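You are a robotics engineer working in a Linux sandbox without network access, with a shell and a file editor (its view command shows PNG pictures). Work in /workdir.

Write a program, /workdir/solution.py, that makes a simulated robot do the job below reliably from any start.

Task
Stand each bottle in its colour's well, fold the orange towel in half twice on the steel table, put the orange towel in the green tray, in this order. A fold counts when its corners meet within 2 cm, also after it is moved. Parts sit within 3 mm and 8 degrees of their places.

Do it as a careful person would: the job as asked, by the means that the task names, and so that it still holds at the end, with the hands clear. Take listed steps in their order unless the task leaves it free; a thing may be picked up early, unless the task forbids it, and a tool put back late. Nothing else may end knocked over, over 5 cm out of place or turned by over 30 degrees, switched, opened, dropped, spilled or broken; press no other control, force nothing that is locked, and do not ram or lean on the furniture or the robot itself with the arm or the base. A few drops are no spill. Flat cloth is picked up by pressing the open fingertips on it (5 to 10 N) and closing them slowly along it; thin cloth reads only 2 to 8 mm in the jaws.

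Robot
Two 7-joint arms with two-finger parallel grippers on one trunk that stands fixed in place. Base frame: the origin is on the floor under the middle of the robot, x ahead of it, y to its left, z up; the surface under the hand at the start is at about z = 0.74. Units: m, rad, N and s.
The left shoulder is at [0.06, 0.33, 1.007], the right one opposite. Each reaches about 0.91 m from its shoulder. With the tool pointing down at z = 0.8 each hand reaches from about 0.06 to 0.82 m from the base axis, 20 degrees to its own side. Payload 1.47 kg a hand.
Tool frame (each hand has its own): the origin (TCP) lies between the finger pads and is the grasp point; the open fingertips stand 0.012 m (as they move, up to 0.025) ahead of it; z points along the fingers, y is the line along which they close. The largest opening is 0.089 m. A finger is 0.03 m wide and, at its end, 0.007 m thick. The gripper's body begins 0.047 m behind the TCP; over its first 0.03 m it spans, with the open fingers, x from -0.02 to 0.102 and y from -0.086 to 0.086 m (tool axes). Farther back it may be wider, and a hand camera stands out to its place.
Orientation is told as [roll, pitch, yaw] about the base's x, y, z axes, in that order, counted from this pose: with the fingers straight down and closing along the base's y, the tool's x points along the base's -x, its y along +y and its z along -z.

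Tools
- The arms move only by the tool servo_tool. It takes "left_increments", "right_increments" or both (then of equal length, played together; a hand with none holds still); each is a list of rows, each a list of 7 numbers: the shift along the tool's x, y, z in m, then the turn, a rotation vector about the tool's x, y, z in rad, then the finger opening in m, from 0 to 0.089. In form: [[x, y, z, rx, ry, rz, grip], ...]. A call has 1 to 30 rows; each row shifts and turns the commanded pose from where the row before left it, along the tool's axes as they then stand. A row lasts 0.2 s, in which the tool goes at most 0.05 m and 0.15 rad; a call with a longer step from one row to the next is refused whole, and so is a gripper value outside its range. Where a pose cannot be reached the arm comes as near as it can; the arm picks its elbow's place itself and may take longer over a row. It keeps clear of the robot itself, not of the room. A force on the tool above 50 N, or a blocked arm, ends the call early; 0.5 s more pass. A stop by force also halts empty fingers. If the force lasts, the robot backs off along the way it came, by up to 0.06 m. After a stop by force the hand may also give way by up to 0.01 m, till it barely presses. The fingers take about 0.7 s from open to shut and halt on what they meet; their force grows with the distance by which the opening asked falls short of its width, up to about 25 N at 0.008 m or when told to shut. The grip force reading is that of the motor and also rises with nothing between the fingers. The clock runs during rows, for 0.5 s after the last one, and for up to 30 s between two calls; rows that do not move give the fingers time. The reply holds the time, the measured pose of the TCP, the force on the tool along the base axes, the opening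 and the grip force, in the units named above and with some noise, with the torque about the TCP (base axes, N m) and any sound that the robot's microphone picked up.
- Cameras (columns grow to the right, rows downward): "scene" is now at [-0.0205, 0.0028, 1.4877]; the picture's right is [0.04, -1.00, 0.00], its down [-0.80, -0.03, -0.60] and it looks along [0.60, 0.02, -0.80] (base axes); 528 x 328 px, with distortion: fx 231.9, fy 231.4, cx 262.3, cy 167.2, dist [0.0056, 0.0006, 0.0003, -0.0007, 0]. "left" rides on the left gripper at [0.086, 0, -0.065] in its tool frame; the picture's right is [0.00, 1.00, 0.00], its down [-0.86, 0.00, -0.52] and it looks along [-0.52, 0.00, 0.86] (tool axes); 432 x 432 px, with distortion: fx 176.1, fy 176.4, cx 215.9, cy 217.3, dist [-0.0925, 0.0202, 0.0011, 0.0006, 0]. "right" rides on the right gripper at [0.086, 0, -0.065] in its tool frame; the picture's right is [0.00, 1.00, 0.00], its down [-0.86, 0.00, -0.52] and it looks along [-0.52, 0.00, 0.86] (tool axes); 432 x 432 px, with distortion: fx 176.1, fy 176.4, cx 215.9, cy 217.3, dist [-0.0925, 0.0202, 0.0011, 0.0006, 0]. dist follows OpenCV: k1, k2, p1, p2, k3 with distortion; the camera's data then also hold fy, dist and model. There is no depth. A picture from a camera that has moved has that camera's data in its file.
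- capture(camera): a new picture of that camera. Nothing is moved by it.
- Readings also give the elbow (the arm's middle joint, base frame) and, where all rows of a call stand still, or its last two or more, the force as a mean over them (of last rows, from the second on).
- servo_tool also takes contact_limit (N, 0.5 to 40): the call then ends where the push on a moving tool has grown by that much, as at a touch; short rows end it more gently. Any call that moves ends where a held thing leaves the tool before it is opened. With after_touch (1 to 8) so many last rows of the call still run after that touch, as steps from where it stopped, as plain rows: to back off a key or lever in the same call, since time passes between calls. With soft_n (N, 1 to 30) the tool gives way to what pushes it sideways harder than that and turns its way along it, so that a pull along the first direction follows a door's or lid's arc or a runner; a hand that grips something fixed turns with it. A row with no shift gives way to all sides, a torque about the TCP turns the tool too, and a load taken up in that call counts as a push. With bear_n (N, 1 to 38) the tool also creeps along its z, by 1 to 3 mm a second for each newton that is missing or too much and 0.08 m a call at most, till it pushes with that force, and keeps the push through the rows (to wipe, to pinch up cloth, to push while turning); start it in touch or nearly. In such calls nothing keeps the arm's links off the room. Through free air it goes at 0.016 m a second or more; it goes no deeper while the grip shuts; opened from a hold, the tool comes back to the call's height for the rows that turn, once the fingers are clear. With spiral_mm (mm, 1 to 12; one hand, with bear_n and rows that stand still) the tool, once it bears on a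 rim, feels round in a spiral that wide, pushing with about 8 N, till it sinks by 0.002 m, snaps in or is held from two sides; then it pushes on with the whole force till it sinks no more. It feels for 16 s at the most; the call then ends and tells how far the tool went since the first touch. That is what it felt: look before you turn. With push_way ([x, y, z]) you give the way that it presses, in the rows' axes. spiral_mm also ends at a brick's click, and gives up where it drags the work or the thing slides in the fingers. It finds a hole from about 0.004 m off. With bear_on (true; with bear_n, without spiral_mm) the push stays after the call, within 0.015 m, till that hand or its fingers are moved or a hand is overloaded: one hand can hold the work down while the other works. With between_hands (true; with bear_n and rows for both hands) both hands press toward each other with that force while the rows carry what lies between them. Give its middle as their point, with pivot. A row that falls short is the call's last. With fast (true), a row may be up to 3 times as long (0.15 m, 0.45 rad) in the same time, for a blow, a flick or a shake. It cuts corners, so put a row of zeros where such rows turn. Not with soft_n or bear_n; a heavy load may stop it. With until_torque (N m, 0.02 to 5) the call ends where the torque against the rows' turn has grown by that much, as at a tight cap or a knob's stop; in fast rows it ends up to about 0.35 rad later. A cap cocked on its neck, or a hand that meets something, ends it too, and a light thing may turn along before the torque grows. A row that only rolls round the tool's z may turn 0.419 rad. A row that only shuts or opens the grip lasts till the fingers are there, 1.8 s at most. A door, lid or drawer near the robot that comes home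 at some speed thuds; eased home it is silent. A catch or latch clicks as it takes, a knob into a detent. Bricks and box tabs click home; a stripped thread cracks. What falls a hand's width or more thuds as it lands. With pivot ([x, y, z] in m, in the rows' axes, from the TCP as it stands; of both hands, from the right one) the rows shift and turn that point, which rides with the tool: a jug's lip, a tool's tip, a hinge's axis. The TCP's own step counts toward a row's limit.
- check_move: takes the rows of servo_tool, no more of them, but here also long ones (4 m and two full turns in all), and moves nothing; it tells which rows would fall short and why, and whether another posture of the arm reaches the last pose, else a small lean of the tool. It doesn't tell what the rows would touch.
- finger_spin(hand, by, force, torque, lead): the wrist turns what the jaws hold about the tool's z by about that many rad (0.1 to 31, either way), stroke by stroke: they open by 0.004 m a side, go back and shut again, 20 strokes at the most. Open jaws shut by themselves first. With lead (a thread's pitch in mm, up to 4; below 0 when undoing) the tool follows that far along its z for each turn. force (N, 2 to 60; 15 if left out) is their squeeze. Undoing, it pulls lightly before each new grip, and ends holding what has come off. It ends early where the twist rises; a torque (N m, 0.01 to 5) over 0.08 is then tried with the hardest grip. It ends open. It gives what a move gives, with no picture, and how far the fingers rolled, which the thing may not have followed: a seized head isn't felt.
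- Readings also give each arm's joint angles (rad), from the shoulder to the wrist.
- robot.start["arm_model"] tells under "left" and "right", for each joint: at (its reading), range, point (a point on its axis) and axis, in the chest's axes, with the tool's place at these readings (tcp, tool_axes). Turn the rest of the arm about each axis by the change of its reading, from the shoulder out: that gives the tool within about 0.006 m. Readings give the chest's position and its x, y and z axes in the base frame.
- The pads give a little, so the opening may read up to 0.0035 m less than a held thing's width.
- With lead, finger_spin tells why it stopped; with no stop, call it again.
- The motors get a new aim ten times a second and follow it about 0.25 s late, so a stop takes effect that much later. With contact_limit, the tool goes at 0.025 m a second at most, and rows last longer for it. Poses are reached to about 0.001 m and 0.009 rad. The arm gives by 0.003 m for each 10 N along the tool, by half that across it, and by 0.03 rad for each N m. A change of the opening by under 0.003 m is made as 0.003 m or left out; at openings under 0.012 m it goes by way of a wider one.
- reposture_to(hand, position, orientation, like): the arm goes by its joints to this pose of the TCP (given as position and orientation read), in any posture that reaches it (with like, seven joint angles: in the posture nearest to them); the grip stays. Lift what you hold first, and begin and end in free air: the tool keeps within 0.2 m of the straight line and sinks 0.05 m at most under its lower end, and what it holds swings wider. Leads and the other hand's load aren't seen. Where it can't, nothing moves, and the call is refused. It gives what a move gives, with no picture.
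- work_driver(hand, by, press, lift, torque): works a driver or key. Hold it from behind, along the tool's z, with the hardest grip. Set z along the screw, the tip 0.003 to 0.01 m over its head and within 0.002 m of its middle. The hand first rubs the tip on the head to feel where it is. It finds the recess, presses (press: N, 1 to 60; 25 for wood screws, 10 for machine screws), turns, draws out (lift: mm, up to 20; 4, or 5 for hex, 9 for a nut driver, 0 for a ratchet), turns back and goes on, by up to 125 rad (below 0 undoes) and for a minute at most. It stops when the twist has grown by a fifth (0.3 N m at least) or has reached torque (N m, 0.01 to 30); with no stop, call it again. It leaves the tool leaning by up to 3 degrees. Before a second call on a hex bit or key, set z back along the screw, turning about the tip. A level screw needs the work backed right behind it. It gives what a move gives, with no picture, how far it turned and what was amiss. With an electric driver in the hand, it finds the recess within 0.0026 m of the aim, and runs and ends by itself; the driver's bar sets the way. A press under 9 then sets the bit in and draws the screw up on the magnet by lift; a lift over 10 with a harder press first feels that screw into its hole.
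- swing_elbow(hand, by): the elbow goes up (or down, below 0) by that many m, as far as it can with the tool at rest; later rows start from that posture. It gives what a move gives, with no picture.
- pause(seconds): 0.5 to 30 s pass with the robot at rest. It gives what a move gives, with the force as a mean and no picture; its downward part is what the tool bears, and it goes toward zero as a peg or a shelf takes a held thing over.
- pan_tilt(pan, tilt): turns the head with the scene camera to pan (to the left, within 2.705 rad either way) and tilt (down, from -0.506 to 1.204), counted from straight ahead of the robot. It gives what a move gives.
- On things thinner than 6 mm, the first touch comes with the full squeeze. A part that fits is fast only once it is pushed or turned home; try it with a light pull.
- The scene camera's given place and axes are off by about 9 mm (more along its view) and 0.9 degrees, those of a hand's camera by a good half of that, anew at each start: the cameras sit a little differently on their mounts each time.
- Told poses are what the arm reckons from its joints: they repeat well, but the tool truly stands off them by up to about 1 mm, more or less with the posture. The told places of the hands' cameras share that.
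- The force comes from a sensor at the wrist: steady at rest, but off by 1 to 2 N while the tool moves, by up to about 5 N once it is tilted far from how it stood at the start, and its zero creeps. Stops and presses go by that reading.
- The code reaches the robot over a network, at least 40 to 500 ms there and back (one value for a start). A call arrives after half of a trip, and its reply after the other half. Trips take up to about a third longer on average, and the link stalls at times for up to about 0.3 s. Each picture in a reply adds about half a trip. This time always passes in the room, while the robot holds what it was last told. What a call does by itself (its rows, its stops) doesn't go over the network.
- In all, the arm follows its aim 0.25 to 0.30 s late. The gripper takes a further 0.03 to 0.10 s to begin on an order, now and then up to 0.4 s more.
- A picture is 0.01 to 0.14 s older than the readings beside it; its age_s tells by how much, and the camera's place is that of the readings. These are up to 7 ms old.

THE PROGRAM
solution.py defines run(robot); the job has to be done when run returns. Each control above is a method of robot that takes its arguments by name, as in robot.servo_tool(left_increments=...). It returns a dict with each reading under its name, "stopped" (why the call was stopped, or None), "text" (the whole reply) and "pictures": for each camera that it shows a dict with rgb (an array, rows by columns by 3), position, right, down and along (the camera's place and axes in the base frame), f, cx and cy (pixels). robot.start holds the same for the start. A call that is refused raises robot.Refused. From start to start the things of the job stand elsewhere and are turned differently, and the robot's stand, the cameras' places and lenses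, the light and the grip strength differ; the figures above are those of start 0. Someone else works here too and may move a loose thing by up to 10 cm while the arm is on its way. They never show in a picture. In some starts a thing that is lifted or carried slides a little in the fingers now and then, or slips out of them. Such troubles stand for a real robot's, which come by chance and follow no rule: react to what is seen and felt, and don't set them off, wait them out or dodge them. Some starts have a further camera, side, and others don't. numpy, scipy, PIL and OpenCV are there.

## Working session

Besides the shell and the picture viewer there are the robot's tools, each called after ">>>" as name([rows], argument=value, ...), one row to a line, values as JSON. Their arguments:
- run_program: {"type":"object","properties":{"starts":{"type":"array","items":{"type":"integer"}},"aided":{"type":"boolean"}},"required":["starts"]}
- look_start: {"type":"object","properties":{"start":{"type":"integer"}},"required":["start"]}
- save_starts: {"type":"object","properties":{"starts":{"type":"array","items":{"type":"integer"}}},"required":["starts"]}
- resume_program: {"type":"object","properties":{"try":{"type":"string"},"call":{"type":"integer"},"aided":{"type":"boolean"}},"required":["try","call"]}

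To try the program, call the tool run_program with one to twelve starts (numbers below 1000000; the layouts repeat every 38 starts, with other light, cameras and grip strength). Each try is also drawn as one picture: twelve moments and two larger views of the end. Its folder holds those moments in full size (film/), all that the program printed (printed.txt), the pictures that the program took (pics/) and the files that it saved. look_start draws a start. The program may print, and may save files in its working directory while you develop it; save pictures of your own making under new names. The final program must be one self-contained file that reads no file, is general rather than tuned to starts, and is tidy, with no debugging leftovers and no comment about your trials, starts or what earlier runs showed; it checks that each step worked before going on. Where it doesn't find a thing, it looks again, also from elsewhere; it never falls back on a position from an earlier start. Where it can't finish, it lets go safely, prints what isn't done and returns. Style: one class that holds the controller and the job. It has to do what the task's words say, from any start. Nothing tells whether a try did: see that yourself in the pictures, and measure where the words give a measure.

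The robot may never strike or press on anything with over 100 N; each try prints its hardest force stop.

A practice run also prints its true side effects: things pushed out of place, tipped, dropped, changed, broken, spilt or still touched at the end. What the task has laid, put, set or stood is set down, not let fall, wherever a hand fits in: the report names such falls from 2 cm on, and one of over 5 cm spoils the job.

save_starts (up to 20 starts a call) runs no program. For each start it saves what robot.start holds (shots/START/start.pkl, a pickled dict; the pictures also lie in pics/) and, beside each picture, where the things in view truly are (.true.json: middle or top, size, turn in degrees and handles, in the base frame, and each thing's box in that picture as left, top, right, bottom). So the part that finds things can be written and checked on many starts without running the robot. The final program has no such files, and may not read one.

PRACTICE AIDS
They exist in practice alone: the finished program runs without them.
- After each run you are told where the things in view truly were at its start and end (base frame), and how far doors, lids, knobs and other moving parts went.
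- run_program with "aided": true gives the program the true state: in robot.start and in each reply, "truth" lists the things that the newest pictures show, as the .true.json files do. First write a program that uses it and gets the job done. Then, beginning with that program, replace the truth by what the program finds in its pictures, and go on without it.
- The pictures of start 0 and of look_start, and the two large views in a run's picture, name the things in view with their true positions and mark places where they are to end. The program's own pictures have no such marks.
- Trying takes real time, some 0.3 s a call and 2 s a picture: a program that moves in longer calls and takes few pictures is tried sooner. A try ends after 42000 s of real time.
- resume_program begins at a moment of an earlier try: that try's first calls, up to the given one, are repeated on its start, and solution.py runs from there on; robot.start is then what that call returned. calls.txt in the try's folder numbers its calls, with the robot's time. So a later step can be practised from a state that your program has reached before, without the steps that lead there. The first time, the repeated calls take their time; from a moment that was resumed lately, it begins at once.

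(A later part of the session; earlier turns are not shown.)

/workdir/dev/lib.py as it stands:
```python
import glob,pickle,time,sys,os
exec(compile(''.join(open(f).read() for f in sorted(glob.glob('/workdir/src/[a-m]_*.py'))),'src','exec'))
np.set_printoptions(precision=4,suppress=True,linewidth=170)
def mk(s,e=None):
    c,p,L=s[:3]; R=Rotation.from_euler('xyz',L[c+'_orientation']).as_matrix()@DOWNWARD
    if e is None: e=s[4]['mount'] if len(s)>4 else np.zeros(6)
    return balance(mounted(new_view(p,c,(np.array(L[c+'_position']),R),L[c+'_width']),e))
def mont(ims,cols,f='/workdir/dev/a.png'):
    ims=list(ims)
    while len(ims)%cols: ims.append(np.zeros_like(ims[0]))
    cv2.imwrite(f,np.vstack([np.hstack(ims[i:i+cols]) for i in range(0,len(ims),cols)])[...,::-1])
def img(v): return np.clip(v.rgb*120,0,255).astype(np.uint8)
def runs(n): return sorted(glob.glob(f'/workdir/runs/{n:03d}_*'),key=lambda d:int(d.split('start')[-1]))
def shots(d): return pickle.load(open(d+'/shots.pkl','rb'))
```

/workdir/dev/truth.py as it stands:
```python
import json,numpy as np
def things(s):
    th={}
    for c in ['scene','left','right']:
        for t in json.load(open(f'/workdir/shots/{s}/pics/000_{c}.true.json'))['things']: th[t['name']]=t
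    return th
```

```bash
cd /workdir; cat src/f_*.py
```

```text
    # ------------------------------------------------------------ finding the bottles

    def table_spots(self, step):
        """Places on the table, apart from the rack and what stands behind it."""
        offsets = grid(np.arange(0.01 - TABLE_FRONT, 0.25, step), np.arange(-TABLE_SIDE, TABLE_SIDE, step)).reshape(-1, 2)
        offsets = offsets[(offsets[:, 0] < -0.04) | (abs(offsets[:, 1]) > 0.2)]
        return np.c_[self.rack[:2] + offsets, np.full(len(offsets), TABLE)]

    def survey_bottles(self, thorough=False):
        """Look from more and more places until all bottles outside the wells are found; if thorough, from all."""
        x, y = self.rack[:2]
        rounds = ([("left", x - 0.20, y + 0.22, 0.7), ("left", 0.36, y + 0.40, 0.0),
                   ("left", x - 0.25, y + 0.55, -0.7), ("left", x - 0.05, y + 0.47, 0.0, 0.1)],
                  [("left", x - 0.30, y + 0.05, 0.0), ("left", x - 0.16, y + 0.15, -0.6, 0.2),
                   ("left", x - 0.30, y + 0.25, -1.2)],
                  [("right", x - 0.30, y - 0.10, 0.3), ("right", x - 0.30, y - 0.40, 0.0),
                   ("right", x - 0.16, y - 0.25, 0.0, 0.1)])
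        self.bottles = {k: self.bottles[k] for k in self.seated}
        spots, views = self.table_spots(0.004), []
        for places in rounds:
            self.park(other(places[0][0]))
            views += [self.look_from(*place) for place in places]
            if places is rounds[-1]:
                top = grid(np.arange(-0.032, 0.033, 0.004), np.arange(-0.2, 0.2, 0.004), [0.0]).reshape(-1, 3)
                spots = np.vstack([spots, self.rack[:3] + top])
            elif thorough:
                continue
            for k in sorted(set(range(7)) - set(self.bottles), key=lambda k: k == WHITE):
                free = spots
                for foot, _ in self.bottles.values():
                    free = free[np.hypot(*(free - foot).T[:2]) > 0.02]
                found = find_bottle(views, k, free)
                if found[0] < 0.75:
                    found = max(found, find_bottle(views, k, free, lying=True), key=lambda each: each[0])
                if found[0] > 0.45:
                    self.bottles[k] = found[1:]
            if len(self.bottles) == 7:
                break

    def empty_wells(self):
        """The wells in which no bottle is seen to stand, from any of three sides."""
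        empty = set(range(7))
        self.park("left")
        for side in (0.0, -0.12, 0.12):
            view = self.look_from("right", self.rack[0] - 0.3, self.rack[1] + side, lean=LOOK_DOWN + 0.2, z=0.96)
            empty = {k for k in empty if k not in self.seated or not shows_seated(view, k, self.well_floor(k))}
            if not empty & self.seated:
                break
        return empty

    # ------------------------------------------------------------ choosing a grasp

    def obstacles(self, without):
        points = [bottle_surface(k, *self.bottles[k]) for k in self.bottles if k != without]
        corners = self.tray.centre + grid([-0.5, 0.5], [-0.5, 0.5]).reshape(-1, 2)[[0, 1, 3, 2, 0]] @ (
            self.tray.size[:, None] * [self.tray.u, self.tray.v])
        rim = [np.linspace(at(a, TRAY_RIM), at(b, TRAY_RIM), 20) for a, b in zip(corners, corners[1:])]
        return np.vstack(points + rim)

    def awkwardness(self, hand, pose, width, obstacles):
        """What speaks against a hand pose: little room to the things round it, or a wrist turned far."""
        place, axes = pose
        boxes = hand_boxes(width)
        room = box_distance(((obstacles - place) @ axes)[:, None], boxes[:, 0], boxes[:, 1]).min()
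        corners = place + box_corners(boxes) @ axes.T - at(self.rack, TABLE)
        rack = box_distance(corners, np.array([-0.04, -0.2, -0.1]), np.array([0.035, 0.2, RACK_TOP - TABLE])).min()
        # The card behind the rack is a tent whose front leans back.
        card = np.minimum(corners[:, 0] - 0.02 - 0.36 * corners[:, 2], 0.36 - abs(corners[:, 1])).max()
        swing = abs(wrap(bearing(axes[:, 1]) + np.pi / 2 - bearing(place - SHOULDER[hand])))
        if room < 0.001 or rack < 0 or corners[:, 2].min() < 0 or swing > 2.5:
            return np.inf
        return 2 * ramp(room, 0.012, 0.001) ** 2 + 60 * max(card, 0) + 0.1 * swing

    def best_stance(self, hand, poses, width, obstacles):
        """The least awkward of these poses that the arm reaches, also raised: (cost, pose), or (inf, None)."""
        costs = [self.awkwardness(hand, pose, width, obstacles) for pose in poses]
        for i in np.argsort(costs):
            place, axes = poses[i]
            if costs[i] < np.inf and self.reaches(hand, poses[i], (place + UP * (CARRY - TABLE), axes)):
                return costs[i], poses[i]
        return np.inf, None

    def stance_at(self, hand, k, foot, lean, depth=0.015, offset=None):
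        """The best way for a leaning hand to be at bottle k standing on `foot`.

        The TCP is `depth` below the bottle's top, or the bottle is in the hand with its foot at `offset`.
        """
        lowest = tip_reach(2 * RADIUS[k]) * np.cos(lean) + 0.016 * abs(np.sin(lean))
        height = max(HEIGHT[k] - depth, WELL_DEPTH + 0.003 + lowest)
        turns = [tool(head, lean) for head in np.radians(np.arange(0, 360, 15))]
        poses = [(foot + UP * height if offset is None else foot - axes @ offset, axes) for axes in turns]
        return self.best_stance(hand, poses, 2 * RADIUS[k] + 0.012, self.obstacles(k))

    def well_floor(self, k):
        return wells_of(self.rack)[k] - UP * WELL_DEPTH

    def ways_into_well(self, k):
        """Each hand and grip that can stand bottle k in its well, the best first: (cost, hand, grip)."""
        ways = [(self.stance_at(hand, k, self.well_floor(k), *grip)[0] + 1.2 * grip[0] + 0.8 * (grip[1] < 0.01), hand, grip)
                for hand in HANDS for grip in GRIPS]
        return sorted(way for way in ways if way[0] < np.inf)

    def direct_plan(self, k, foot, ways):
        """One hand takes bottle k from `foot` to its well: (cost, hand, grasp, None)."""
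        best = (np.inf,)
        for at_well, hand, grip in ways:
            if at_well < best[0]:
                cost, grasp = self.stance_at(hand, k, foot, *grip)
                if cost + at_well < best[0]:
                    best = cost + at_well, hand, grasp, None
        return best

    def shuts_out_neighbour(self, k):
        """Whether bottle k, once in its well, would leave no room to bring in a shorter neighbour."""
        before = self.bottles[k]
        self.bottles[k] = self.well_floor(k), UP
        shut = any(not self.ways_into_well(j) for j in {k - 1, k + 1} & set(range(7)) - self.seated if HEIGHT[j] < HEIGHT[k])
        self.bottles[k] = before
        return shut

    def free_spots(self, k, hand, room=0.045):
        """Bare places on the table where bottle k can be put down for a while, the handiest for this hand first."""
        spots = self.table_spots(0.02)
        offsets = spots - self.rack[:3]
        free = (offsets[:, 0] > 0.04 - TABLE_FRONT) & (offsets[:, 0] < -0.1) & (abs(offsets[:, 1]) < TABLE_SIDE - 0.08)
        for patch in (self.towel, self.tray):
            free &= (abs((spots - patch.centre) @ np.array([patch.u, patch.v]).T) - patch.size / 2).max(1) > 0.035
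        spots = spots[free & (KDTree(self.obstacles(k)[:, :2]).query(spots[:, :2])[0] > room)]
        return spots[np.argsort(np.linalg.norm(spots - SHOULDER[hand] - 0.4 * AHEAD, axis=1))]

    def staging_plan(self, k, ways):
        """Stand bottle k where it is easier to take to its well: (cost, hand, grasp, new foot and axis)."""
        foot, axis = self.bottles[k]
        handy = SHOULDER[ways[0][1]] + 0.4 * AHEAD
        spots = self.free_spots(k, ways[0][1])
        spots = spots[np.linalg.norm(spots - foot, axis=1) > 0.05 * axis[2]]
        best = (np.inf,)
        for hand in HANDS:
            if axis[2] > 0.7:
                grasps = [self.stance_at(hand, k, foot, lean) for lean in (0.0, 0.3, 0.6, -0.3)]
            else:
                grasps = [self.best_stance(hand, self.lying_grasps(k, side, lean), 2 * RADIUS[k] + 0.016, self.obstacles(k))
                          for side, lean in ((1, -0.5), (-1, 1.0), (1, -0.3), (-1, 0.9))]
            near = spots[np.linalg.norm(spots - SHOULDER[hand], axis=1) < 0.74]
            for order, (cost, grasp) in enumerate(grasps):
                if cost + 0.3 * order >= best[0]:
                    continue
                offset, upright = (foot - grasp[0]) @ grasp[1], axis @ grasp[1]
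                for spot in near[:90:6]:
                    there = self.stance_at(hand, k, spot, np.arctan2(upright[0], -upright[2]), offset=offset)[0]
                    if there < 1 and self.direct_plan(k, spot, ways)[0] < np.inf:
                        total = cost + there + 0.3 * order + np.linalg.norm(spot - handy)
                        best = min(best, (total, hand, grasp, (spot, UP)), key=lambda plan: plan[0])
                        break
        return best

    def turning_plan(self, k):
        """Lay lying bottle k down crosswise in the clear, to be stood up from there: (cost, hand, grasp, new foot and axis)."""
        obstacles, width = self.obstacles(k), 2 * RADIUS[k] + 0.016
        plans = [(np.inf,)]
        for hand in HANDS:
            poses = [pose for side in (1, -1) for lean in (0.0, 0.35, -0.35, 0.6, -0.6)
                     for pose in self.lying_grasps(k, side, lean, (0.5 * HEIGHT[k], 0.02, HEIGHT[k] - 0.015))]
            cost, grasp = self.best_stance(hand, poses, width, obstacles)
            spots = self.free_spots(k, "left", 0.085)[:60:4] if grasp else []
            for spot, axis in product(spots, (LEFT, -LEFT)):
                target = spot + UP * RADIUS[k] - axis * HEIGHT[k] / 2, axis
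                if self.best_stance(hand, [moved_along(grasp, self.bottles[k], target)], width, obstacles)[0] < 1:
                    plans.append((cost + 2, hand, grasp, target))
                    break
        return min(plans, key=lambda plan: plan[0])

    def lying_grasps(self, k, side, lean, depths=(0.022, 0.03)):
        """Grasps across lying bottle k, with the camera toward its cap (side 1) or toward its foot (side -1)."""
        foot, axis = self.bottles[k]
        lowest = tip_reach(2 * RADIUS[k]) * np.cos(lean) + 0.0165 * abs(np.sin(lean))
        height = foot[2] - RADIUS[k] + lowest + 0.004
        return [(at(foot + axis * (HEIGHT[k] - depth), height), tool(bearing(side * axis), lean)) for depth in depths]

    def next_plan(self, tries):
        """Short bottles go first, as their neighbours in the rack would be in the way later: (k, plan)."""
        best = np.inf, None, None
        for rank, k in enumerate(sorted(set(self.bottles) - self.seated, key=lambda k: HEIGHT[k])):
            extra = 0.7 * rank + 0.5 * max(tries[k] - 2, 0)
            ways = self.ways_into_well(k) if tries[k] < 8 and extra < best[0] else []
            if not ways:
                continue
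            standing = self.bottles[k][1][2] > 0.7
            plan = self.direct_plan(k, self.bottles[k][0], ways) if standing else (np.inf,)
            cost = plan[0] - ways[0][0]
            if cost > 1.5:
                staging = self.staging_plan(k, ways)
                if not standing and (staging[0] == np.inf or tries[k] % 3 == 2):
                    staging = min(self.turning_plan(k), (staging[0] + 9, *staging[1:]), key=lambda each: each[0])
                if staging[0] + 1.0 + tries[k] < cost or cost == np.inf:
                    plan, cost = staging, staging[0]
            if cost + extra < best[0]:
                best = min(best, (cost + extra + 20 * self.shuts_out_neighbour(k), k, plan), key=lambda each: each[0])
        return best[1:]

    # ------------------------------------------------------------ handling a bottle

    def holds(self, hand, k):
        return abs(self.state[hand + "_width"] - 2 * RADIUS[k] + 0.001) < 0.004

    def bottle_under(self, hand, k):
        """Measure bottle k again from close above; returns whether it is still there."""
        foot, axis = self.bottles[k]
        view = self.look(hand)
        if axis[2] > 0.7:
            score, foot = fit_standing(view, k, foot)
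        else:
            spots = foot + axis * 0.013 + grid(*[np.arange(-0.012, 0.0121, 0.003)] * 2, [-RADIUS[k]]).reshape(-1, 3)
            if k == WHITE:
                spots = spots + axis * (HEIGHT[k] - 0.019)
            score, foot, axis = find_bottle([view], k, spots, lying=True, least_weight=0.01)
        if score < 0.45 or axis @ self.bottles[k][1] < 0.95:
            return False
        self.bottles[k] = foot, axis
        return True

    def take_bottle(self, hand, k, grasp):
        """Grasp and lift bottle k; returns its foot and axis in the tool's axes, or None."""
        foot, axis = self.bottles[k]
        standing = axis[2] > 0.7
        width = 2 * RADIUS[k] + (0.012 if standing else 0.016)

        def pose(z=None):
            """The grasp, moved along with the latest measure of the bottle."""
            place, axes = moved_along(grasp, (foot, axis), self.bottles[k])
            return place if z is None else at(place, z), axes

        self.park(other(hand))
        self.travel(hand, grasp)
        for z, opening in ((CARRY + 0.035, OPEN), (grasp[0][2] + 0.042, width))[:1 + standing]:
            if not (self.go(hand, pose(z), width=opening, speed=0.025, rest=1) and self.bottle_under(hand, k)):
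                return None
        if not standing and not self.go(hand, pose(grasp[0][2] + 0.06), width=width, speed=0.025):
            return None
        if self.move(hand, pose(grasp[0][2] + 0.035), pose(), speed=0.005, contact_limit=3):
            return None
        self.play({hand: still(2 * RADIUS[k] + 0.004, 2) + still(2 * RADIUS[k] - 0.002, 2) + still(0.0, 2)})
        if not self.holds(hand, k):
            self.fingers([hand], width + 0.006)
            return None
        (foot, axis), (place, axes) = self.bottles[k], self.pose(hand)
        self.move(hand, (place + UP * 0.01, axes), (place + UP * (CARRY - TABLE), axes), speed=0.025)
        return ((foot - place) @ axes * [1, 0, 1], axis @ axes) if self.holds(hand, k) else None

    def carry_bottle(self, hand, k, held, foot, axis=UP):
        """Bring the held bottle over `foot`, upright or lying along `axis`; returns the hand's axes there, or None."""
        (offset, upright), (place, axes) = held, self.pose(hand)
        if axis[2] > 0.7:
            pose = self.stance_at(hand, k, foot, np.arctan2(upright[0], -upright[2]), offset=offset)[1]
        else:
            pose = moved_along((place, axes), (place + axes @ offset, axes @ upright), (foot, axis))
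        if pose is None:
            return None
        goal = pose[0] + UP * (CARRY + 0.01 + RADIUS[k] * (1 - axis[2]) - foot[2]), pose[1]
        self.move(hand, (self.lane(place), axes), (self.lane(goal[0]), goal[1]), speed=0.025, spin=0.12)
        if self.holds(hand, k):
            self.travel(hand, goal)
        return goal[1] if self.holds(hand, k) and self.go(hand, goal, speed=0.025) and self.holds(hand, k) else None

    def let_go_bottle(self, hand, k):
        self.play({hand: still(2 * RADIUS[k] + 0.002, 2) + still(2 * RADIUS[k] + 0.012, 2)})
        place, axes = self.pose(hand)
        self.move(hand, (place + UP * 0.045, axes), (at(place, CARRY + 0.05), axes), speed=0.02)

    def set_down(self, hand, k, held, foot, axis=UP):
        """Set the held bottle down on the table."""
        axes = self.carry_bottle(hand, k, held, foot, axis)
        if axes is None:
            return False
        place = foot - axes @ held[0]
        self.move(hand, (place + UP * 0.035, axes), speed=0.025)
        self.move(hand, (place - UP * 0.015, axes), speed=0.003, contact_limit=2.5)
        if not self.holds(hand, k):
            return False
        self.let_go_bottle(hand, k)
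        self.bottles[k] = foot, axis
        return True

    def seat_bottle(self, hand, k, held):
        """Lower the held bottle into its well, feeling for the well if it meets the rim."""
        axes = self.carry_bottle(hand, k, held, self.well_floor(k))
        if axes is None:
            return False
        well, down = wells_of(self.rack)[k], (-UP @ axes).tolist()

        def sunk():
            place, turned = self.pose(hand)
            return RACK_TOP - (place + turned @ held[0])[2]

        self.move(hand, (well + UP * 0.03 - axes @ held[0], axes), speed=0.02, rest=1)
        self.move(hand, (well - UP * (WELL_DEPTH + 0.008) - axes @ held[0], axes), speed=0.004, contact_limit=3)
        if self.holds(hand, k) and sunk() < 0.006:
            self.fingers([hand], 0.0, bear_n=6, spiral_mm=5, push_way=down)
        if self.holds(hand, k):
            self.fingers([hand], 0.0, rest=5, bear_n=6, push_way=down)
        if not self.holds(hand, k) or sunk() < 0.014:
            return False
        self.let_go_bottle(hand, k)
        self.bottles[k] = self.well_floor(k), UP
        self.seated.add(k)
        return True

    def put_aside(self, hand, k, held):
        """Stand a bottle that is still in the hand on a free spot; returns whether it stands there."""
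        self.rise(hand, CARRY + 0.07, speed=0.025)
        for spot in self.free_spots(k, hand)[:60:4]:
            if not self.holds(hand, k):
                return False
            if self.set_down(hand, k, held, spot):
                return True
        raise RuntimeError(f"there is no room to put the {NAMES[k]} bottle down")

    def move_bottle(self, k, hand, grasp, target):
        """Take bottle k to its well, or to `target`; returns whether it is known where the bottle is afterwards."""
        held = self.take_bottle(hand, k, grasp)
        if held is None:
            return False
        placed = self.seat_bottle(hand, k, held) if target is None else self.set_down(hand, k, held, *target)
        return placed or (self.holds(hand, k) and self.put_aside(hand, k, held))

    def rack_the_bottles(self):
        tries = [0] * 7
        for attempt in range(3):
            self.survey_bottles(thorough=attempt > 0)
            k, plan = self.next_plan(tries)
            while plan:
                tries[k] += 1
                if not self.move_bottle(k, *plan[1:]):
                    self.park(plan[1])
                    self.survey_bottles(thorough=tries[k] > 2)
                k, plan = self.next_plan(tries)
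            empty = self.empty_wells()
            if not empty:
                return
            self.seated -= empty
        raise RuntimeError("these bottles are not in their wells: " + ", ".join(NAMES[k] for k in sorted(empty)))
```

```bash
cd /workdir; cat src/g_*.py; cat dev/wrap.py dev/exp22.py dev/mk.sh dev/lg.sh dev/ed.py
```

```text
    # ------------------------------------------------------------ the towel

    def find_towel(self, size=None):
        self.towel = self.find_patch("towel", TABLE + 0.003, size)
        return self.towel

    def towel_is(self, size):
        return abs(self.towel.size - size).max() < 0.022 and self.towel.fill > 0.9

    def drag_towel(self, hand, point, shift, axes):
        """Press two fingertips on the towel at `point` and slide it over the table."""
        width = 0.06
        place = at(point, TABLE + tip_reach(width))
        self.park(other(hand))
        self.travel(hand, (place, axes))
        self.move(hand, (place + UP * 0.03, axes), width=width)
        self.move(hand, (place - UP * 0.015, axes), speed=0.003, contact_limit=2.5)
        self.move(hand, (self.pose(hand)[0] + shift, axes), speed=0.007, bear_n=4)
        self.rise(hand)

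    def uncover_wells(self):
        """If the towel lies on the rack, press on it near its front edge and draw it off."""
        for _ in range(4):
            self.park("left")
            view = self.look_from("right", self.rack[0] - 0.36, self.rack[1], z=1.05)
            rack, rings = find_rack([view])
            if rings >= 2:
                self.rack = rack
            self.towel = outline(view, "towel", TABLE + 0.003, self.rack) or self.find_towel()
            high = outline(view, "towel", RACK_TOP, self.rack)
            overlap = np.percentile(high.border[:, 0], 98) - self.rack[0] + 0.042 if high else 0.0
            if overlap <= 0:
                return
            towel = self.towel
            point = towel.centre - towel.u * (towel.size[0] / 2 - 0.05)
            pull = min(overlap + 0.025, point[0] - self.rack[0] + TABLE_FRONT - 0.03)
            self.drag_towel("right", point, -towel.u * pull, tool(bearing(towel.u)))

    def pinches(self, hand):
        return self.state[hand + "_width"] > 0.0012

    def pinch(self, aims, width, force):
        """Press the open fingertips on the cloth and shut them slowly; aims has a point and axes for each hand."""
        def over(point, gap):
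            return at(point, TABLE + tip_reach(width) + gap)

        self.follow({hand: [(over(point, gap), axes) for gap in (0.05, 0.02, 0.012, 0.005)]
                     for hand, (point, axes) in aims.items()}, width, speed=0.04)
        self.fingers(aims, width, rest=4, bear_n=force)
        widths = [*np.linspace(width, 0.013, int(np.ceil((width - 0.013) / 0.007)) + 1)[1:], 0.0]
        self.play({hand: [still(each)[0] for each in widths] for hand in aims}, bear_n=force)
        return all(map(self.pinches, aims))

    def edge_pinch(self, hand, inner, outward, axes, width, force=8.0):
        """Pinch a stack by its edge: one fingertip holds it at `inner`, the other sweeps the table toward it."""
        def pose(opening, step, lift=0.0, reach=None):
            roll = np.arcsin(min(0.3, step / (opening + 0.007)))
            return inner_tip_at(inner + UP * (step + lift), axes, outward, roll, opening, reach)

        def loads():
            return np.array(self.state[hand + "_ft_force"]), np.array(self.state[hand + "_moment"])

        step = 0.0055
        self.move(hand, *[pose(width, step, lift) for lift in (0.06, 0.02, 0.01, 0.003)], width=width, speed=0.04, rest=2)
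        idle = loads()
        self.fingers([hand], width, rest=4, bear_n=force, bear_on=True)
        # Roll the hand until the fingertip on the table bears a little more than the one on the stack.
        for _ in range(4):
            push, moment = (now - before for now, before in zip(loads(), idle))
            moment = moment - np.cross(self.pose(hand)[1][:, 2] * 0.02, push)
            excess = 0.25 - moment @ np.cross(UP, outward) / (width / 2 + 0.0035) / max(push[2], 1)
            if abs(excess) < 0.25:
                break
            change = -0.0015 * np.clip(excess, -1, 1)
            rows = [row(pose(width, step), pose(width, step + change, -change / 2), width)] + still(width, 3)
            self.play({hand: rows}, bear_n=force, bear_on=True)
            step += change
        openings = np.linspace(width, 0.014, int((width - 0.014) / 0.0035) + 1)
        poses = [pose(each, step, reach=(tip_reach(each) + tip_reach(width)) / 2) for each in openings]
        self.play({hand: [*map(row, poses, poses[1:], openings[1:])] + still(0.0, 3)}, bear_n=force)

    def release_end(self, hand, point, outward, axes, roll=0.45, height=0.0214, width=0.028, back=0.035):
        """Let a pinched end go from a hand that leans `outward`, so that it springs flat, and draw the fingers off."""
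        rolled = tilted(axes, -outward, roll)
        self.move(hand, tips_at(point + UP * height, rolled), speed=0.02)
        self.fingers([hand], width)
        place = self.pose(hand)[0] - rolled[:, 2] * back
        self.move(hand, (place, rolled), (at(place, CARRY + 0.045), axes), speed=0.025)

    def pat_flat(self, hand, point, axes):
        """Touch the cloth lightly with shut fingers, so that corners which stand up lie down."""
        above = tips_at(point + UP * 0.045, axes)
        self.move(hand, above, width=0.0, rest=2)
        self.move(hand, tips_at(point, axes), speed=0.004, contact_limit=3)
        self.move(hand, above, speed=0.02)
        self.rise(hand)

    def lifts_whole(self, hand, inner, outward, axes, beyond):
        """Raise a pinched end a little and see that no layer has stayed on the table, `beyond` the inner finger."""
        if self.move(hand, tips_at(inner - outward * 0.04 + UP * 0.08, axes), speed=0.02):
            return False
        view = self.look(hand)
        spots = inner + grid(beyond - np.array([0.012, 0.02, 0.028]), np.linspace(-0.03, 0.05, 9)).reshape(-1, 2) @ (
            np.array([outward, axes[:, 0]]))
        left = sample(mask(view, "towel"), project(view, spots)).mean()
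        return left < 0.1 and self.pinches(hand)

    def settle_over(self, aims, measure, width):
        """Bring the hands over their aims and measure these again from there, since the towel may have been moved.

        Returns the measured aims, or None if the towel is no longer where it was.
        """
        for hand, aim in aims.items():
            self.travel(hand, aim)
        self.follow({hand: [(at(point, CARRY + 0.01), axes)] for hand, (point, axes) in aims.items()}, width, rest=1)
        measured = {hand: measure(hand, self.look(hand)) for hand in aims}
        if any(point is None or np.linalg.norm(point - aims[hand][0]) > 0.02 for hand, point in measured.items()):
            return None
        return {hand: (measured[hand], aims[hand][1]) for hand in aims}

    def flipping_hand(self, centre, u, spare):
        """The hand that can turn over a strip lying round `centre`, or None."""
        v, axes, line = np.cross(UP, u), tool(bearing(u)), centre + u * 0.012
        poses = (tips_at(line - v * 0.195, axes), tips_at(line - v * 0.195 + UP * 0.08, axes),
                 tips_at(line + v * 0.17 + UP * 0.02, tilted(axes, -v, 0.45)))
        return next((hand for hand in HANDS if self.reaches(hand, *poses, spare=spare)), None)

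    def strip_place(self):
        """Where the crease of the first fold is to lie: near the table's front, as far right as the tray allows."""
        x = self.rack[0] - TABLE_FRONT + 0.05
        rim = self.tray.border[self.tray.border[:, 0] < x + 0.19]
        least = max(rim[:, 1].max(initial=-1) + TOWEL[1] / 2 + 0.045, -0.12)
        places = [np.array([x, y, TABLE]) for y in least + np.arange(0, 0.2, 0.01)]
        return next((place for place in places if self.flipping_hand(place + AHEAD * 0.07, AHEAD, 0.02)), places[0])

    def first_fold(self):
        """Both hands lift the towel by its middle line, so that it hangs doubled, and lay it down toward the robot."""
        towel, width, half = self.towel, 0.047, TOWEL[0] / 2
        u, outward = towel.u, {"left": towel.v, "right": -towel.v}

        def measure(hand, view):
            side = towel.centre + outward[hand] * towel.size[1] / 2
            edge = towel_edge(view, side, outward[hand], 0.002)
            ends = [towel_edge(view, side - outward[hand] * 0.03 + s * u * half, s * u, 0.002) for s in (-1, 1)]
            if edge is None or any(end is None for end in ends):
                return None
            return edge - outward[hand] * 0.02 + u * (((ends[0] + ends[1]) / 2 - edge) @ u)

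        self.park("right")
        aims = {hand: (towel.centre + way * (towel.size[1] / 2 - 0.02), tool(bearing(-way))) for hand, way in outward.items()}
        aims = self.settle_over(aims, measure, width)
        if aims is None:
            return
        if not self.pinch(aims, width, 7):
            self.fingers(HANDS, width)
            return self.follow({hand: [(at(aims[hand][0], CARRY + 0.05), aims[hand][1])] for hand in HANDS})
        grips = {hand: self.pose(hand)[0] for hand in HANDS}
        span = np.linalg.norm(grips["left"] - grips["right"])
        crease, hang, low = self.strip_place(), TABLE + 0.007 + half, TABLE + 0.034
        run = hang - low + 0.02

        def both(ahead, z):
            return {hand: (at(crease + AHEAD * ahead + LEFT * side * span / 2, z), tool(-side * np.pi / 2))
                    for hand, side in zip(HANDS, (1, -1))}

        def lead(*stations, **options):
            return self.follow({hand: [station[hand] for station in stations] for hand in HANDS}, **options)

        lifted = {hand: (at(grips[hand], hang + 0.02), aims[hand][1]) for hand in HANDS}
        lead(lifted, speed=0.025)
        lead(both(run + 0.015, hang + 0.02), speed=0.025, rest=2)
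        lead(both(run + 0.015, hang + 0.003), both(run - 0.04, hang - 0.02), both(0, low), speed=0.02)
        self.fingers(HANDS, 0.025)
        lead(both(-0.015, low + 0.01), both(-0.015, CARRY + 0.05), speed=0.04)

    def second_fold(self):
        """One hand pinches the right end of the strip and turns it over onto the left end."""
        strip, width, inset, depth = self.towel, 0.05, 0.061, 0.0425
        u, v, axes = strip.u, strip.v, tool(bearing(strip.u))
        line = strip.centre + u * (strip.size[0] / 2 - inset)
        start, end = line - v * strip.size[1] / 2, line + v * strip.size[1] / 2
        hand = self.flipping_hand(strip.centre, u, 0.012) or self.flipping_hand(strip.centre, u, 0.0) or "left"
        self.park(other(hand))

        def measure(_, view):
            edge = towel_end(view, start, u, -v, inset)
            return None if edge is None else edge + v * (depth - width / 2)

        aims = self.settle_over({hand: (start + v * (depth - width / 2), axes)}, measure, width)
        if aims is None:
            return
        inner = aims[hand][0] + v * width / 2
        if not (self.pinch(aims, width, 10) and self.lifts_whole(hand, inner, -v, axes, depth)):
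            return self.release_end(hand, inner, -v, axes)
        top = at((start + end) / 2, TABLE + 0.147)
        self.move(hand, tips_at(top - v * 0.03, axes), tips_at(top + v * 0.03, axes), speed=0.02)
        # Lifting one end draws the other one in a little.
        end = end - v * 0.021
        seen = towel_end(self.look(hand), end, u, v, inset)
        self.release_end(hand, (end if seen is None else seen) - v * 0.049 + u * 0.003, v, axes)

    def fold_the_towel(self):
        self.tray = self.find_patch("tray", TRAY_RIM, TRAY)
        for _ in range(9):
            self.find_towel()
            if self.towel_is(TOWEL / 2):
                return
            if self.towel_is(TOWEL):
                self.first_fold()
            elif self.towel_is(TOWEL / [2, 1]):
                self.second_fold()
            else:
                break
        raise RuntimeError("the towel does not lie neatly folded")

    # ------------------------------------------------------------ into the tray

    def draw_within_reach(self):
        """Slide the folded towel by its spine until the right hand reaches its open end; returns whether it had to."""
        packet, axes = self.towel, tool(bearing(self.towel.u))
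        inner = packet.centre + packet.u * 0.01 + packet.v * (packet.size[1] / 2 - 0.052) + UP * 0.006

        def reached(shift, spare):
            return self.reaches("right", inner_tip_at(inner - packet.v * shift, axes, packet.v, 0.3, 0.012),
                                (at(inner - packet.v * shift, CARRY + 0.01), axes), spare=spare)

        if reached(0.0, 0.005):
            return False
        shift = next((shift for shift in np.arange(0.04, 0.2, 0.02) if reached(shift, 0.03)), 0.2)
        spine = packet.centre - packet.v * (packet.size[1] / 2 - 0.03)
        turned = tool(bearing(packet.v))
        hand = "right" if self.reaches("right", (at(spine, CARRY), turned), (spine + UP * 0.02, turned)) else "left"
        self.drag_towel(hand, spine, -packet.v * shift, turned)
        return True

    def lift_packet(self, choosy):
        """Pinch the open end of the folded towel and lift it until it hangs free; returns whether it does.

        If choosy, only a pinch as thick as an even pleat of all four layers will do.
        """
        packet, inset, depth, width = self.towel, 0.067, 0.052, 0.061
        u, v, axes = packet.u, packet.v, tool(bearing(packet.u))
        end = packet.centre + u * (packet.size[0] / 2 - inset) + v * packet.size[1] / 2

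        def measure(_, view):
            edge = towel_end(view, end, u, v, inset)
            return None if edge is None else edge - v * 0.02

        self.park("left")
        aims = self.settle_over({"right": (end - v * 0.02, axes)}, measure, width)
        if aims is None:
            return False
        inner = aims["right"][0] + v * (0.02 - depth)
        thinnest, thickest = (0.006, 0.012) if choosy else (0.003, 0.02)
        self.edge_pinch("right", inner, v, axes, width)
        if not (thinnest < self.state["right_width"] < thickest and self.lifts_whole("right", inner, v, axes, depth)):
            self.release_end("right", inner, v, axes)
            return False
        self.move("right", tips_at(at(inner - v * 0.113, TABLE + HANG + 0.07), axes), speed=0.025)
        return self.pinches("right")

    def over_tray(self, ahead, up):
        """The pose that holds the towel `ahead` of the tray's middle and `up` over its floor, the fingers trailing."""
        u, v = self.tray.u, self.tray.v
        return tips_at(at(self.tray.centre + u * ahead, TRAY_FLOOR + up), tilted(tool(bearing(v)), u, 0.45))

    def follow_tray(self, view):
        """Take the tray's place from this view if it has been moved; returns whether it has."""
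        tray = outline(view, "tray", TRAY_RIM, self.rack)
        if not tray or abs(tray.size - TRAY).max() > 0.03 or np.linalg.norm(tray.centre - self.tray.centre) < 0.012:
            return False
        self.tray = tray
        return True

    def lay_packet(self):
        """Carry the hanging towel over the tray and draw it down along the floor, the same side up as before."""
        place, axes = self.over_tray(-0.1, HANG + 0.08)
        self.move("right", (place, tool(bearing(self.tray.v))), speed=0.03, spin=0.12)
        for _ in range(3):
            self.move("right", self.over_tray(0.0, HANG + 0.08), speed=0.03, spin=0.12, rest=2)
            if not self.follow_tray(self.look("right")):
                break
        self.move("right", self.over_tray(0.105, HANG + 0.05), speed=0.02, rest=2)
        path = (0.105, HANG + 0.005), (0.055, HANG - 0.02), (-0.043, 0.045)
        self.move("right", *[self.over_tray(*station) for station in path], speed=0.02)
        u, v, axes = self.tray.u, self.tray.v, tool(bearing(self.tray.v))
        middle = at(self.tray.centre, TRAY_FLOOR)
        self.release_end("right", middle - u * 0.063, -u, axes, roll=0.7, height=0.028, width=0.03, back=0.045)
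        self.pat_flat("right", middle - u * 0.095 + v * 0.035, axes)

    def towel_in_tray(self):
        """See that the towel lies within the tray's rim, and slide it in if a part of it hangs over."""
        for _ in range(3):
            view = self.look_from("right", self.tray.centre[0] - 0.14, self.tray.centre[1], z=1.03)
            self.follow_tray(view)
            tray, towel = self.tray, outline(view, "towel", TRAY_FLOOR + 0.006, self.rack)
            if towel is None or np.linalg.norm(towel.centre - tray.centre) > 0.1:
                return False
            offsets = (towel.border - tray.centre) @ np.array([tray.u, tray.v]).T
            if (np.percentile(abs(offsets), 98, axis=0) < TRAY / 2).all():
                if abs(np.sort(towel.size) - TOWEL / 2).max() > 0.022:
                    raise RuntimeError("the towel has not stayed folded in the tray")
                return True
            shift = tray.centre - towel.centre
            self.drag_towel("right", towel.centre + unit(shift) * 0.03, shift, tool(bearing(tray.u)))
        return False

    def put_towel_in_tray(self):
        for attempt in range(7):
            if not self.draw_within_reach() and self.lift_packet(choosy=attempt < 2):
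                self.lay_packet()
                if self.towel_in_tray():
                    return
            self.find_towel()
            if not self.towel_is(TOWEL / 2):
                break
        raise RuntimeError("the towel could not be laid in the tray folded")

    # ------------------------------------------------------------ the job

    def let_go(self):
        """Lower whatever a hand still holds until it rests, and open the fingers."""
        for hand in HANDS:
            if self.width[hand] == 0 and self.pinches(hand):
                place, axes = self.pose(hand)
                self.move(hand, (at(place, TABLE + 0.04), axes), speed=0.005, contact_limit=3)
                self.fingers([hand], self.state[hand + "_width"] + 0.015)
                self.rise(hand, speed=0.02)

    def work(self):
        try:
            self.find_the_rack()
            self.uncover_wells()
            self.calibrate_cameras()
            for step in (self.rack_the_bottles, self.fold_the_towel, self.put_towel_in_tray):
                step()
                self.undone.pop(0)
        except (RuntimeError, self.robot.Refused) as trouble:
            print(f"Stopped, since {trouble}. Not done: {'; '.join(self.undone)}.")
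            self.let_go()
        for hand in HANDS:
            self.park(hand)


def run(robot):
    Job(robot).work()


# ---- development wrapper
import pickle, sys, time, traceback
np.set_printoptions(precision=4,suppress=True,linewidth=250)
LOG=open('log.txt','w'); T0=time.time()
def print(*a): LOG.write('## '+' '.join(map(str,a)).replace('\n',' ')+'\n'); LOG.flush()
class Spy:
    def __init__(s,r): s.r=r; s.start=r.start; s.Refused=r.Refused; s.n=0; s.shots=[]; s.job=None; s.truth={}
    def __getattr__(s,name):
        def call(**k):
            s.n+=1; f=sys._getframe(1); st=[]
            while f:
                if f.f_code.co_name not in('play','follow','move','go','reposture','fingers','look','call','work','run','<module>','<dictcomp>','<listcomp>','lead') and 'self' in f.f_locals and isinstance(f.f_locals['self'],Job): st.append(f.f_code.co_name)
                f=f.f_back
            d=getattr(s.r,name)(**k); w='<'.join(st[:2])
            if name=='capture':
                c=k['camera']; j=s.job
                s.shots.append((c,d['pictures'][c],{k:v for k,v in j.state.items() if k not in('pictures','text')},d.get('truth'),dict(n=s.n,where=st,mount=j.mounts[c],rack=j.rack,bottles=dict(j.bottles),locals={k:v for k,v in {**sys._getframe(3).f_locals,**sys._getframe(2).f_locals}.items() if k in('k','held','well','place','foot') and not callable(v)})))
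                LOG.write('%d pic%d %s %s\n'%(s.n,len(s.shots)-1,c,w))
            else:
                for h in [h for h in HANDS if h+'_increments' in k or k.get('hand')==h]:
                    LOG.write('%d %.0f %s %s %s p%s F%s M%s w%.4f g%.0f q%s %s %s\n'%(s.n,d['clock'],w,h[0],{a:b for a,b in k.items() if a in('contact_limit','bear_n','spiral_mm','soft_n')} or (name[:3] if name!='servo_tool' else ''),d[h+'_position'],d[h+'_ft_force'],d[h+'_moment'],d[h+'_width'],d[h+'_gripper_force'],np.round(d[h+'_joint angles'],1).tolist(),(d['stopped'] or '')[:90],d['text'][-260:].replace('\n',' ') if 'spiral_mm' in k else ''))
            for t in d.get('truth') or []:
                if 'towel' in t['name']: v=np.array(t['own_corners'])
                elif 'bottle' in t['name'] or t['name'] in('green tray','leaflet'): v=np.r_[t['centre'],t.get('tilt',0)/1000]
                else: continue
                o=s.truth.get(t['name'])
                if o is None or abs(o-v).max()>.0015 and (name=='capture' or 'bottle' in t['name'] and any(x in w for x in('seat','let_go','stand'))):
                    s.truth[t['name']]=v; LOG.write('   T %s %s%s\n'%(t['name'].split()[0 if 'bottle' in t['name'] else -1],str(v.round(3).tolist()).replace(' ',''),' dmax %d'%(1000*np.linalg.norm(v[:,None]-v[None],axis=2).max()) if v.ndim>1 else ''))
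            LOG.flush(); return d
        return call
def _trace(owner,name,show):
    old=owner[name] if isinstance(owner,dict) else getattr(owner,name)
    def new(*a,**k):
        r=old(*a,**k); print(name,show(a,r)); return r
    if isinstance(owner,dict): owner[name]=new
    else: setattr(owner,name,new)
_trace(globals(),'shows_seated',lambda a,r:(a[1],bool(r)))
_trace(globals(),'fit_standing',lambda a,r:r)
_trace(globals(),'towel_end',lambda a,r:r)
_trace(globals(),'outline',lambda a,r:(a[1],r and (r.centre,round(bearing(r.u),3),r.size,round(r.fill,3),r.whole)))
_trace(Job,'move_bottle',lambda a,r:(NAMES[a[1]],a[2],a[4],r))
_trace(Job,'lifts_whole',lambda a,r:r)
_trace(Job,'edge_pinch',lambda a,r:('inner',a[2],'w',a[0].state['right_width']))
_trace(Job,'calibrate_cameras',lambda a,r:(a[0].rack,a[0].mounts))
def run(robot):
    spy=Spy(robot); job=spy.job=Job(spy)
    try: job.work()
    except Exception: print('EXC',traceback.format_exc())
    print('wall',round(time.time()-T0)); pickle.dump(spy.shots,open('shots.pkl','wb'))
RNG=np.random.default_rng()
class Exp(Job):
    def rack_the_bottles(self): self.inset=float(RNG.choice([.066,.072,.078])); print('RES inset',self.inset)
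    def corners(self): return np.array([t for t in self.robot.shots[-1][3] if 'towel' in t['name']][0]['own_corners'])
    def release_end(self,hand,point,outward,axes):
        if point[2]>TABLE+.002:
            self.kind=n=int(RNG.integers(3))
            return Job.release_end(self,hand,point,outward,axes,*[(.45,.0214,.03,.045),(.7,.028,.03,.045),(.3,.018,.035,.045)][n])
        return Job.release_end(self,hand,point,outward,axes)
    def peek(self,tag):
        u,v=self.tray.u,self.tray.v; self.reposture('right',(at(self.tray.centre-u*.06-v*.08,.89),tool(bearing(v),.3)))
        self.look('right'); C=self.corners()
        d=1000*np.linalg.norm(C[:,None]-C[None],axis=2).max(); I=lambda x:(x*1000).round().astype(int).tolist()[:3]
        print('RES',tag,'kind',self.kind,'pic',len(self.robot.shots)-1,'dmax %d'%d,'along',I((C-C[3])@-u),'side',I((C-C[3])@v),'z',I(C[:,2]-C[3,2]))
        return d
    def edge_pinch(self,hand,inner,outward,axes,width,force=8.):
        C=self.corners(); I=lambda x:(x*1000).round().astype(int).tolist()
        r=Job.edge_pinch(self,hand,inner,outward,axes,width,force)
        print('RES pinch D',I((C-inner)@outward),'q',I((C-inner)@axes[:,0]*-1*np.sign(axes[2,2])),'w',self.state[hand+'_width']); return r
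    def lifts_whole(self,hand,inner,outward,axes,beyond):
        r=Job.lifts_whole(self,hand,inner,outward,axes,beyond); C=self.corners()
        print('RES   lifted',((C[:,2]-self.pose(hand)[0][2]+.024)*1000).round().astype(int).tolist(),'w',self.state[hand+'_width'],r); return r
    def pats(self):
        u,v=self.tray.u,self.tray.v; axes=tool(bearing(v))
        for side in (.035,):
            c=at(self.tray.centre-u*.095+v*side,TRAY_FLOOR)
            self.move('right',tips_at(c+UP*.045,axes),width=0.)
            self.move('right',tips_at(c+UP*.0,axes),speed=.004,contact_limit=3)
            self.move('right',tips_at(c+UP*.045,axes),speed=.02)
        self.rise('right')
    def lay_packet(self):
        Job.lay_packet(self)
        for n in range(3):
            d=self.peek('laid')
            if 11<d<35: self.pats(); d=self.peek('patted')
            if d>22 or n==2: break
            C=self.corners(); u,v=self.tray.u,self.tray.v; axes=tool(bearing(v))
            D=float(RNG.choice([.041,.047])); q=float(RNG.choice([.064,.07,.078]))
            inner=at(C[3]+u*D-v*q,TRAY_FLOOR); self.move('right',(at(inner-u*.03,.87),axes),width=D+.014)
            self.edge_pinch('right',inner,-u,axes,D+.014); self.lifts_whole('right',inner,-u,axes,.052)
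            self.move('right',tips_at(at(inner+u*.113,TABLE+HANG+.06),axes),speed=.025)
            self.move("right", self.over_tray(0.105, HANG + 0.05), speed=0.02, rest=2)
            path = (0.105, HANG + 0.005), (0.055, HANG - 0.02), (-0.043, 0.045)
            self.move("right", *[self.over_tray(*station) for station in path], speed=0.02)
            self.release_end("right", at(self.tray.centre - u * 0.063, TRAY_FLOOR), -u, axes)
    def towel_in_tray(self): return True
def run(robot):
    spy=Spy(robot); job=spy.job=Exp(spy)
    try: job.work()
    except Exception: print('EXC',traceback.format_exc())
    print('wall',round(time.time()-T0)); pickle.dump(spy.shots,open('shots.pkl','wb'))
cd /workdir; cat src/[a-g]_*.py dev/wrap.py > solution.py; python3 -c "import solution"; rm -f log.txt; python3 -m pyflakes solution.py 2>/dev/null | head; date
# usage: lg.sh RUN_START pattern [n]  : short log lines
awk "/$2/{f=1} f" /workdir/runs/0${1%_*}_start${1#*_}/log.txt | sed -e 's/ M\[[^]]*\]//; s/ q\[[^]]*\]//; s/np.float64//g; s/array//g; s/<[a-z_]* / /; s/stopped in//; s/, /,/g' | cut -c1-${4:-170} | head -${3:-30}
def sub(fn, *pairs):
    fn='/workdir/'+fn; s=open(fn).read()
    for a,b in zip(pairs[::2],pairs[1::2]):
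        assert s.count(a)==1,(fn,a,s.count(a))
        s=s.replace(a,b)
    open(fn,'w').write(s)
def between(fn,a,b,new):
    fn='/workdir/'+fn; s=open(fn).read(); assert s.count(a)==1,a; i=s.index(a); j=s.index(b,i) if b else len(s); open(fn,'w').write(s[:i]+new+s[j:])
```

```bash
cd /workdir; cat dev/crop.py; cat dev/t21.py; sh dev/lg.sh 23_1015 first_fold 30 220; grep -n "T towel" runs/023_start1015/log.txt | head -5; grep -n "T towel" runs/023_start1012/log.txt | head -5
```

```text
from lib import *
# crop.py cols halfsize x,y,z run_start=i,j ... (a new x,y,z may come between)
cols=int(sys.argv[1]); H=int(sys.argv[2]); W=min(576,1728//cols); ims=[]
for arg in sys.argv[3:]:
    if '=' not in arg: P=np.array(list(map(float,arg.split(',')))); continue
    rs,_,sel=arg.partition('='); r,_,st=rs.partition('_')
    S=shots(sorted(glob.glob(f'/workdir/runs/{int(r):03d}_*start{st}'))[0])
    for i in map(int,sel.split(',')):
        v=mk(S[i]); c=project(v,P)
        M=np.array([[W/2/H,0,W/2-c[0]*W/2/H],[0,W/2/H,W/2-c[1]*W/2/H]])
        im=cv2.warpAffine(np.ascontiguousarray(S[i][1]['rgb']),M,(W,W),flags=cv2.INTER_CUBIC)
        cv2.putText(im,f'{st}:{i}',(5,W-8),0,0.6,(0,0,255),2); ims.append(im)
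mont(ims,cols)
from lib import *
from truth import things
import re
done={}
for d in sorted(glob.glob('/workdir/runs/0[12]*_start*')):
    s=int(d.split('start')[1]); 
    try: L=open(d+'/log.txt').read()
    except: continue
    if 'first_fold' in L: done.setdefault(s%38,[]).append(('X' if re.search('first_fold.*held thing',L) else 'ok')+('d' if 'drag_towel<uncover' in L else ''))
for s in range(38):
    th=things(s); tb=th['steel table']['top']; T=th['orange towel']; C=np.array(T['own_corners'])-[tb[0],tb[1],.74]
    # nominal far edge from the near edge
    v=unit(C[3]-C[0]); u=np.cross(v,UP); far=[C[0]+u*.28,C[3]+u*.28]
    ys=np.array([-.195,.195]); xs=np.interp(ys,[far[0][1],far[1][1]],[far[0][0],far[1][0]])
    print(s,'far x at rack ends',(xs*1000).round().astype(int),'true',(C[1]*1000).round().astype(int),(C[2]*1000).round().astype(int),done.get(s,'')[-4:])
print(T.keys()); print([k for k in th])
241 496 settle_over l  p[0.5753,0.1369,0.8649] F[0.2,-0.4,-0.2] w0.0465 g0  
241 496 settle_over r  p[0.5428,-0.2365,0.8654] F[0.1,-0.6,0.1] w0.0473 g0  
242 pic44 left settle_over<first_fold
243 pic45 right settle_over<first_fold
244 498 pinch l  p[0.5679,0.1395,0.7666] F[0.0,-0.2,-0.2] w0.0465 g0  
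244 498 pinch r  p[0.5392,-0.2381,0.7666] F[0.2,-0.4,0.4] w0.0473 g0  
245 500 pinch l {'bear_n': 7} p[0.5698,0.1388,0.7651] F[-1.4,0.7,8.0] w0.0467 g1  
245 500 pinch r {'bear_n': 7} p[0.5408,-0.238,0.7648] F[-0.8,-1.0,7.4] w0.0480 g1  
246 507 pinch l {'bear_n': 7} p[0.5711,0.1379,0.7669] F[0.9,-0.7,6.8] w0.0040 g5  
246 507 pinch r {'bear_n': 7} p[0.541,-0.238,0.7665] F[0.4,0.1,6.4] w0.0032 g4  
247 509 first_fold l  p[0.5695,0.1381,0.9009] F[-0.1,-0.5,-0.2] w0.0000 g24  row 6 (left hand): the held thing left the tool; the commanded pose is now the  
247 509 first_fold r  p[0.5406,-0.2386,0.9026] F[0.5,0.2,-0.7] w0.0032 g3  row 6 (left hand): the held thing left the tool; the commanded pose is now the  
248 510 first_fold l  p[0.547,0.1526,0.9067] F[-0.2,-0.5,-0.2] w0.0000 g23  
248 510 first_fold r  p[0.5467,-0.2247,0.907] F[0.4,-0.4,-0.1] w0.0027 g3  
249 514 first_fold l  p[0.3995,0.152,0.7729] F[0.1,-0.3,-0.1] w0.0000 g23  
249 514 first_fold r  p[0.4073,-0.2197,0.7788] F[13.0,11.2,0.3] w0.0027 g28  
250 517 first_fold l  p[0.3995,0.1519,0.7731] F[0.1,-0.3,-0.2] w0.0248 g0  
250 517 first_fold r  p[0.4123,-0.2155,0.7819] F[0.1,-0.5,0.1] w0.0248 g0  
251 518 first_fold l  p[0.3835,0.1525,0.9053] F[-0.1,-0.5,-0.2] w0.0248 g0  
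251 518 first_fold r  p[0.3753,-0.2323,0.8981] F[0.3,-0.6,0.2] w0.0248 g0  
252 520 travel l  p[0.3836,0.1526,0.9553] F[-0.1,-0.3,-0.1] w0.0248 g0  
253 522 travel l rep p[0.3195,0.5806,1.0304] F[0.3,-0.2,0.1] w0.0248 g0  
254 523 travel r  p[0.3764,-0.2321,0.9554] F[-0.1,-1.0,0.1] w0.0248 g0  
255 527 travel r rep p[0.3585,-0.051,1.0497] F[0.3,-0.5,0.3] w0.0248 g0  
256 528 look_from r  p[0.359,-0.0513,1.0499] F[0.3,-0.6,0.0] w0.0885 g0  
257 pic46 right look_from<find_patch
   T towel [[0.448,-0.186,0.741],[0.544,-0.176,0.741],[0.702,0.129,0.741],[0.524,0.099,0.741]] dmax 404
## outline ('towel',(([ 0.5889,-0.0239, 0.74  ]),(-0.514),([0.1535,0.3605]),(0.879),np.True_))
## Stopped,since the towel does not lie neatly folded. Not done: folding the towel; putting the towel in the tray.
258 531 travel r rep p[0.3199,-0.5807,1.0305] F[0.2,-0.8,-0.2] w0.0885 g0  
9:   T towel [[0.398,-0.258,0.741],[0.678,-0.273,0.741],[0.702,0.14,0.75],[0.429,0.163,0.741]] dmax 502
358:   T towel [[0.448,-0.186,0.741],[0.544,-0.176,0.741],[0.702,0.129,0.741],[0.524,0.099,0.741]] dmax 404
9:   T towel [[0.398,-0.191,0.741],[0.677,-0.205,0.741],[0.707,0.213,0.741],[0.429,0.23,0.741]] dmax 508
298:   T towel [[0.606,0.09,0.745],[0.652,-0.039,0.789],[0.699,0.206,0.753],[0.454,0.125,0.741]] dmax 261
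```

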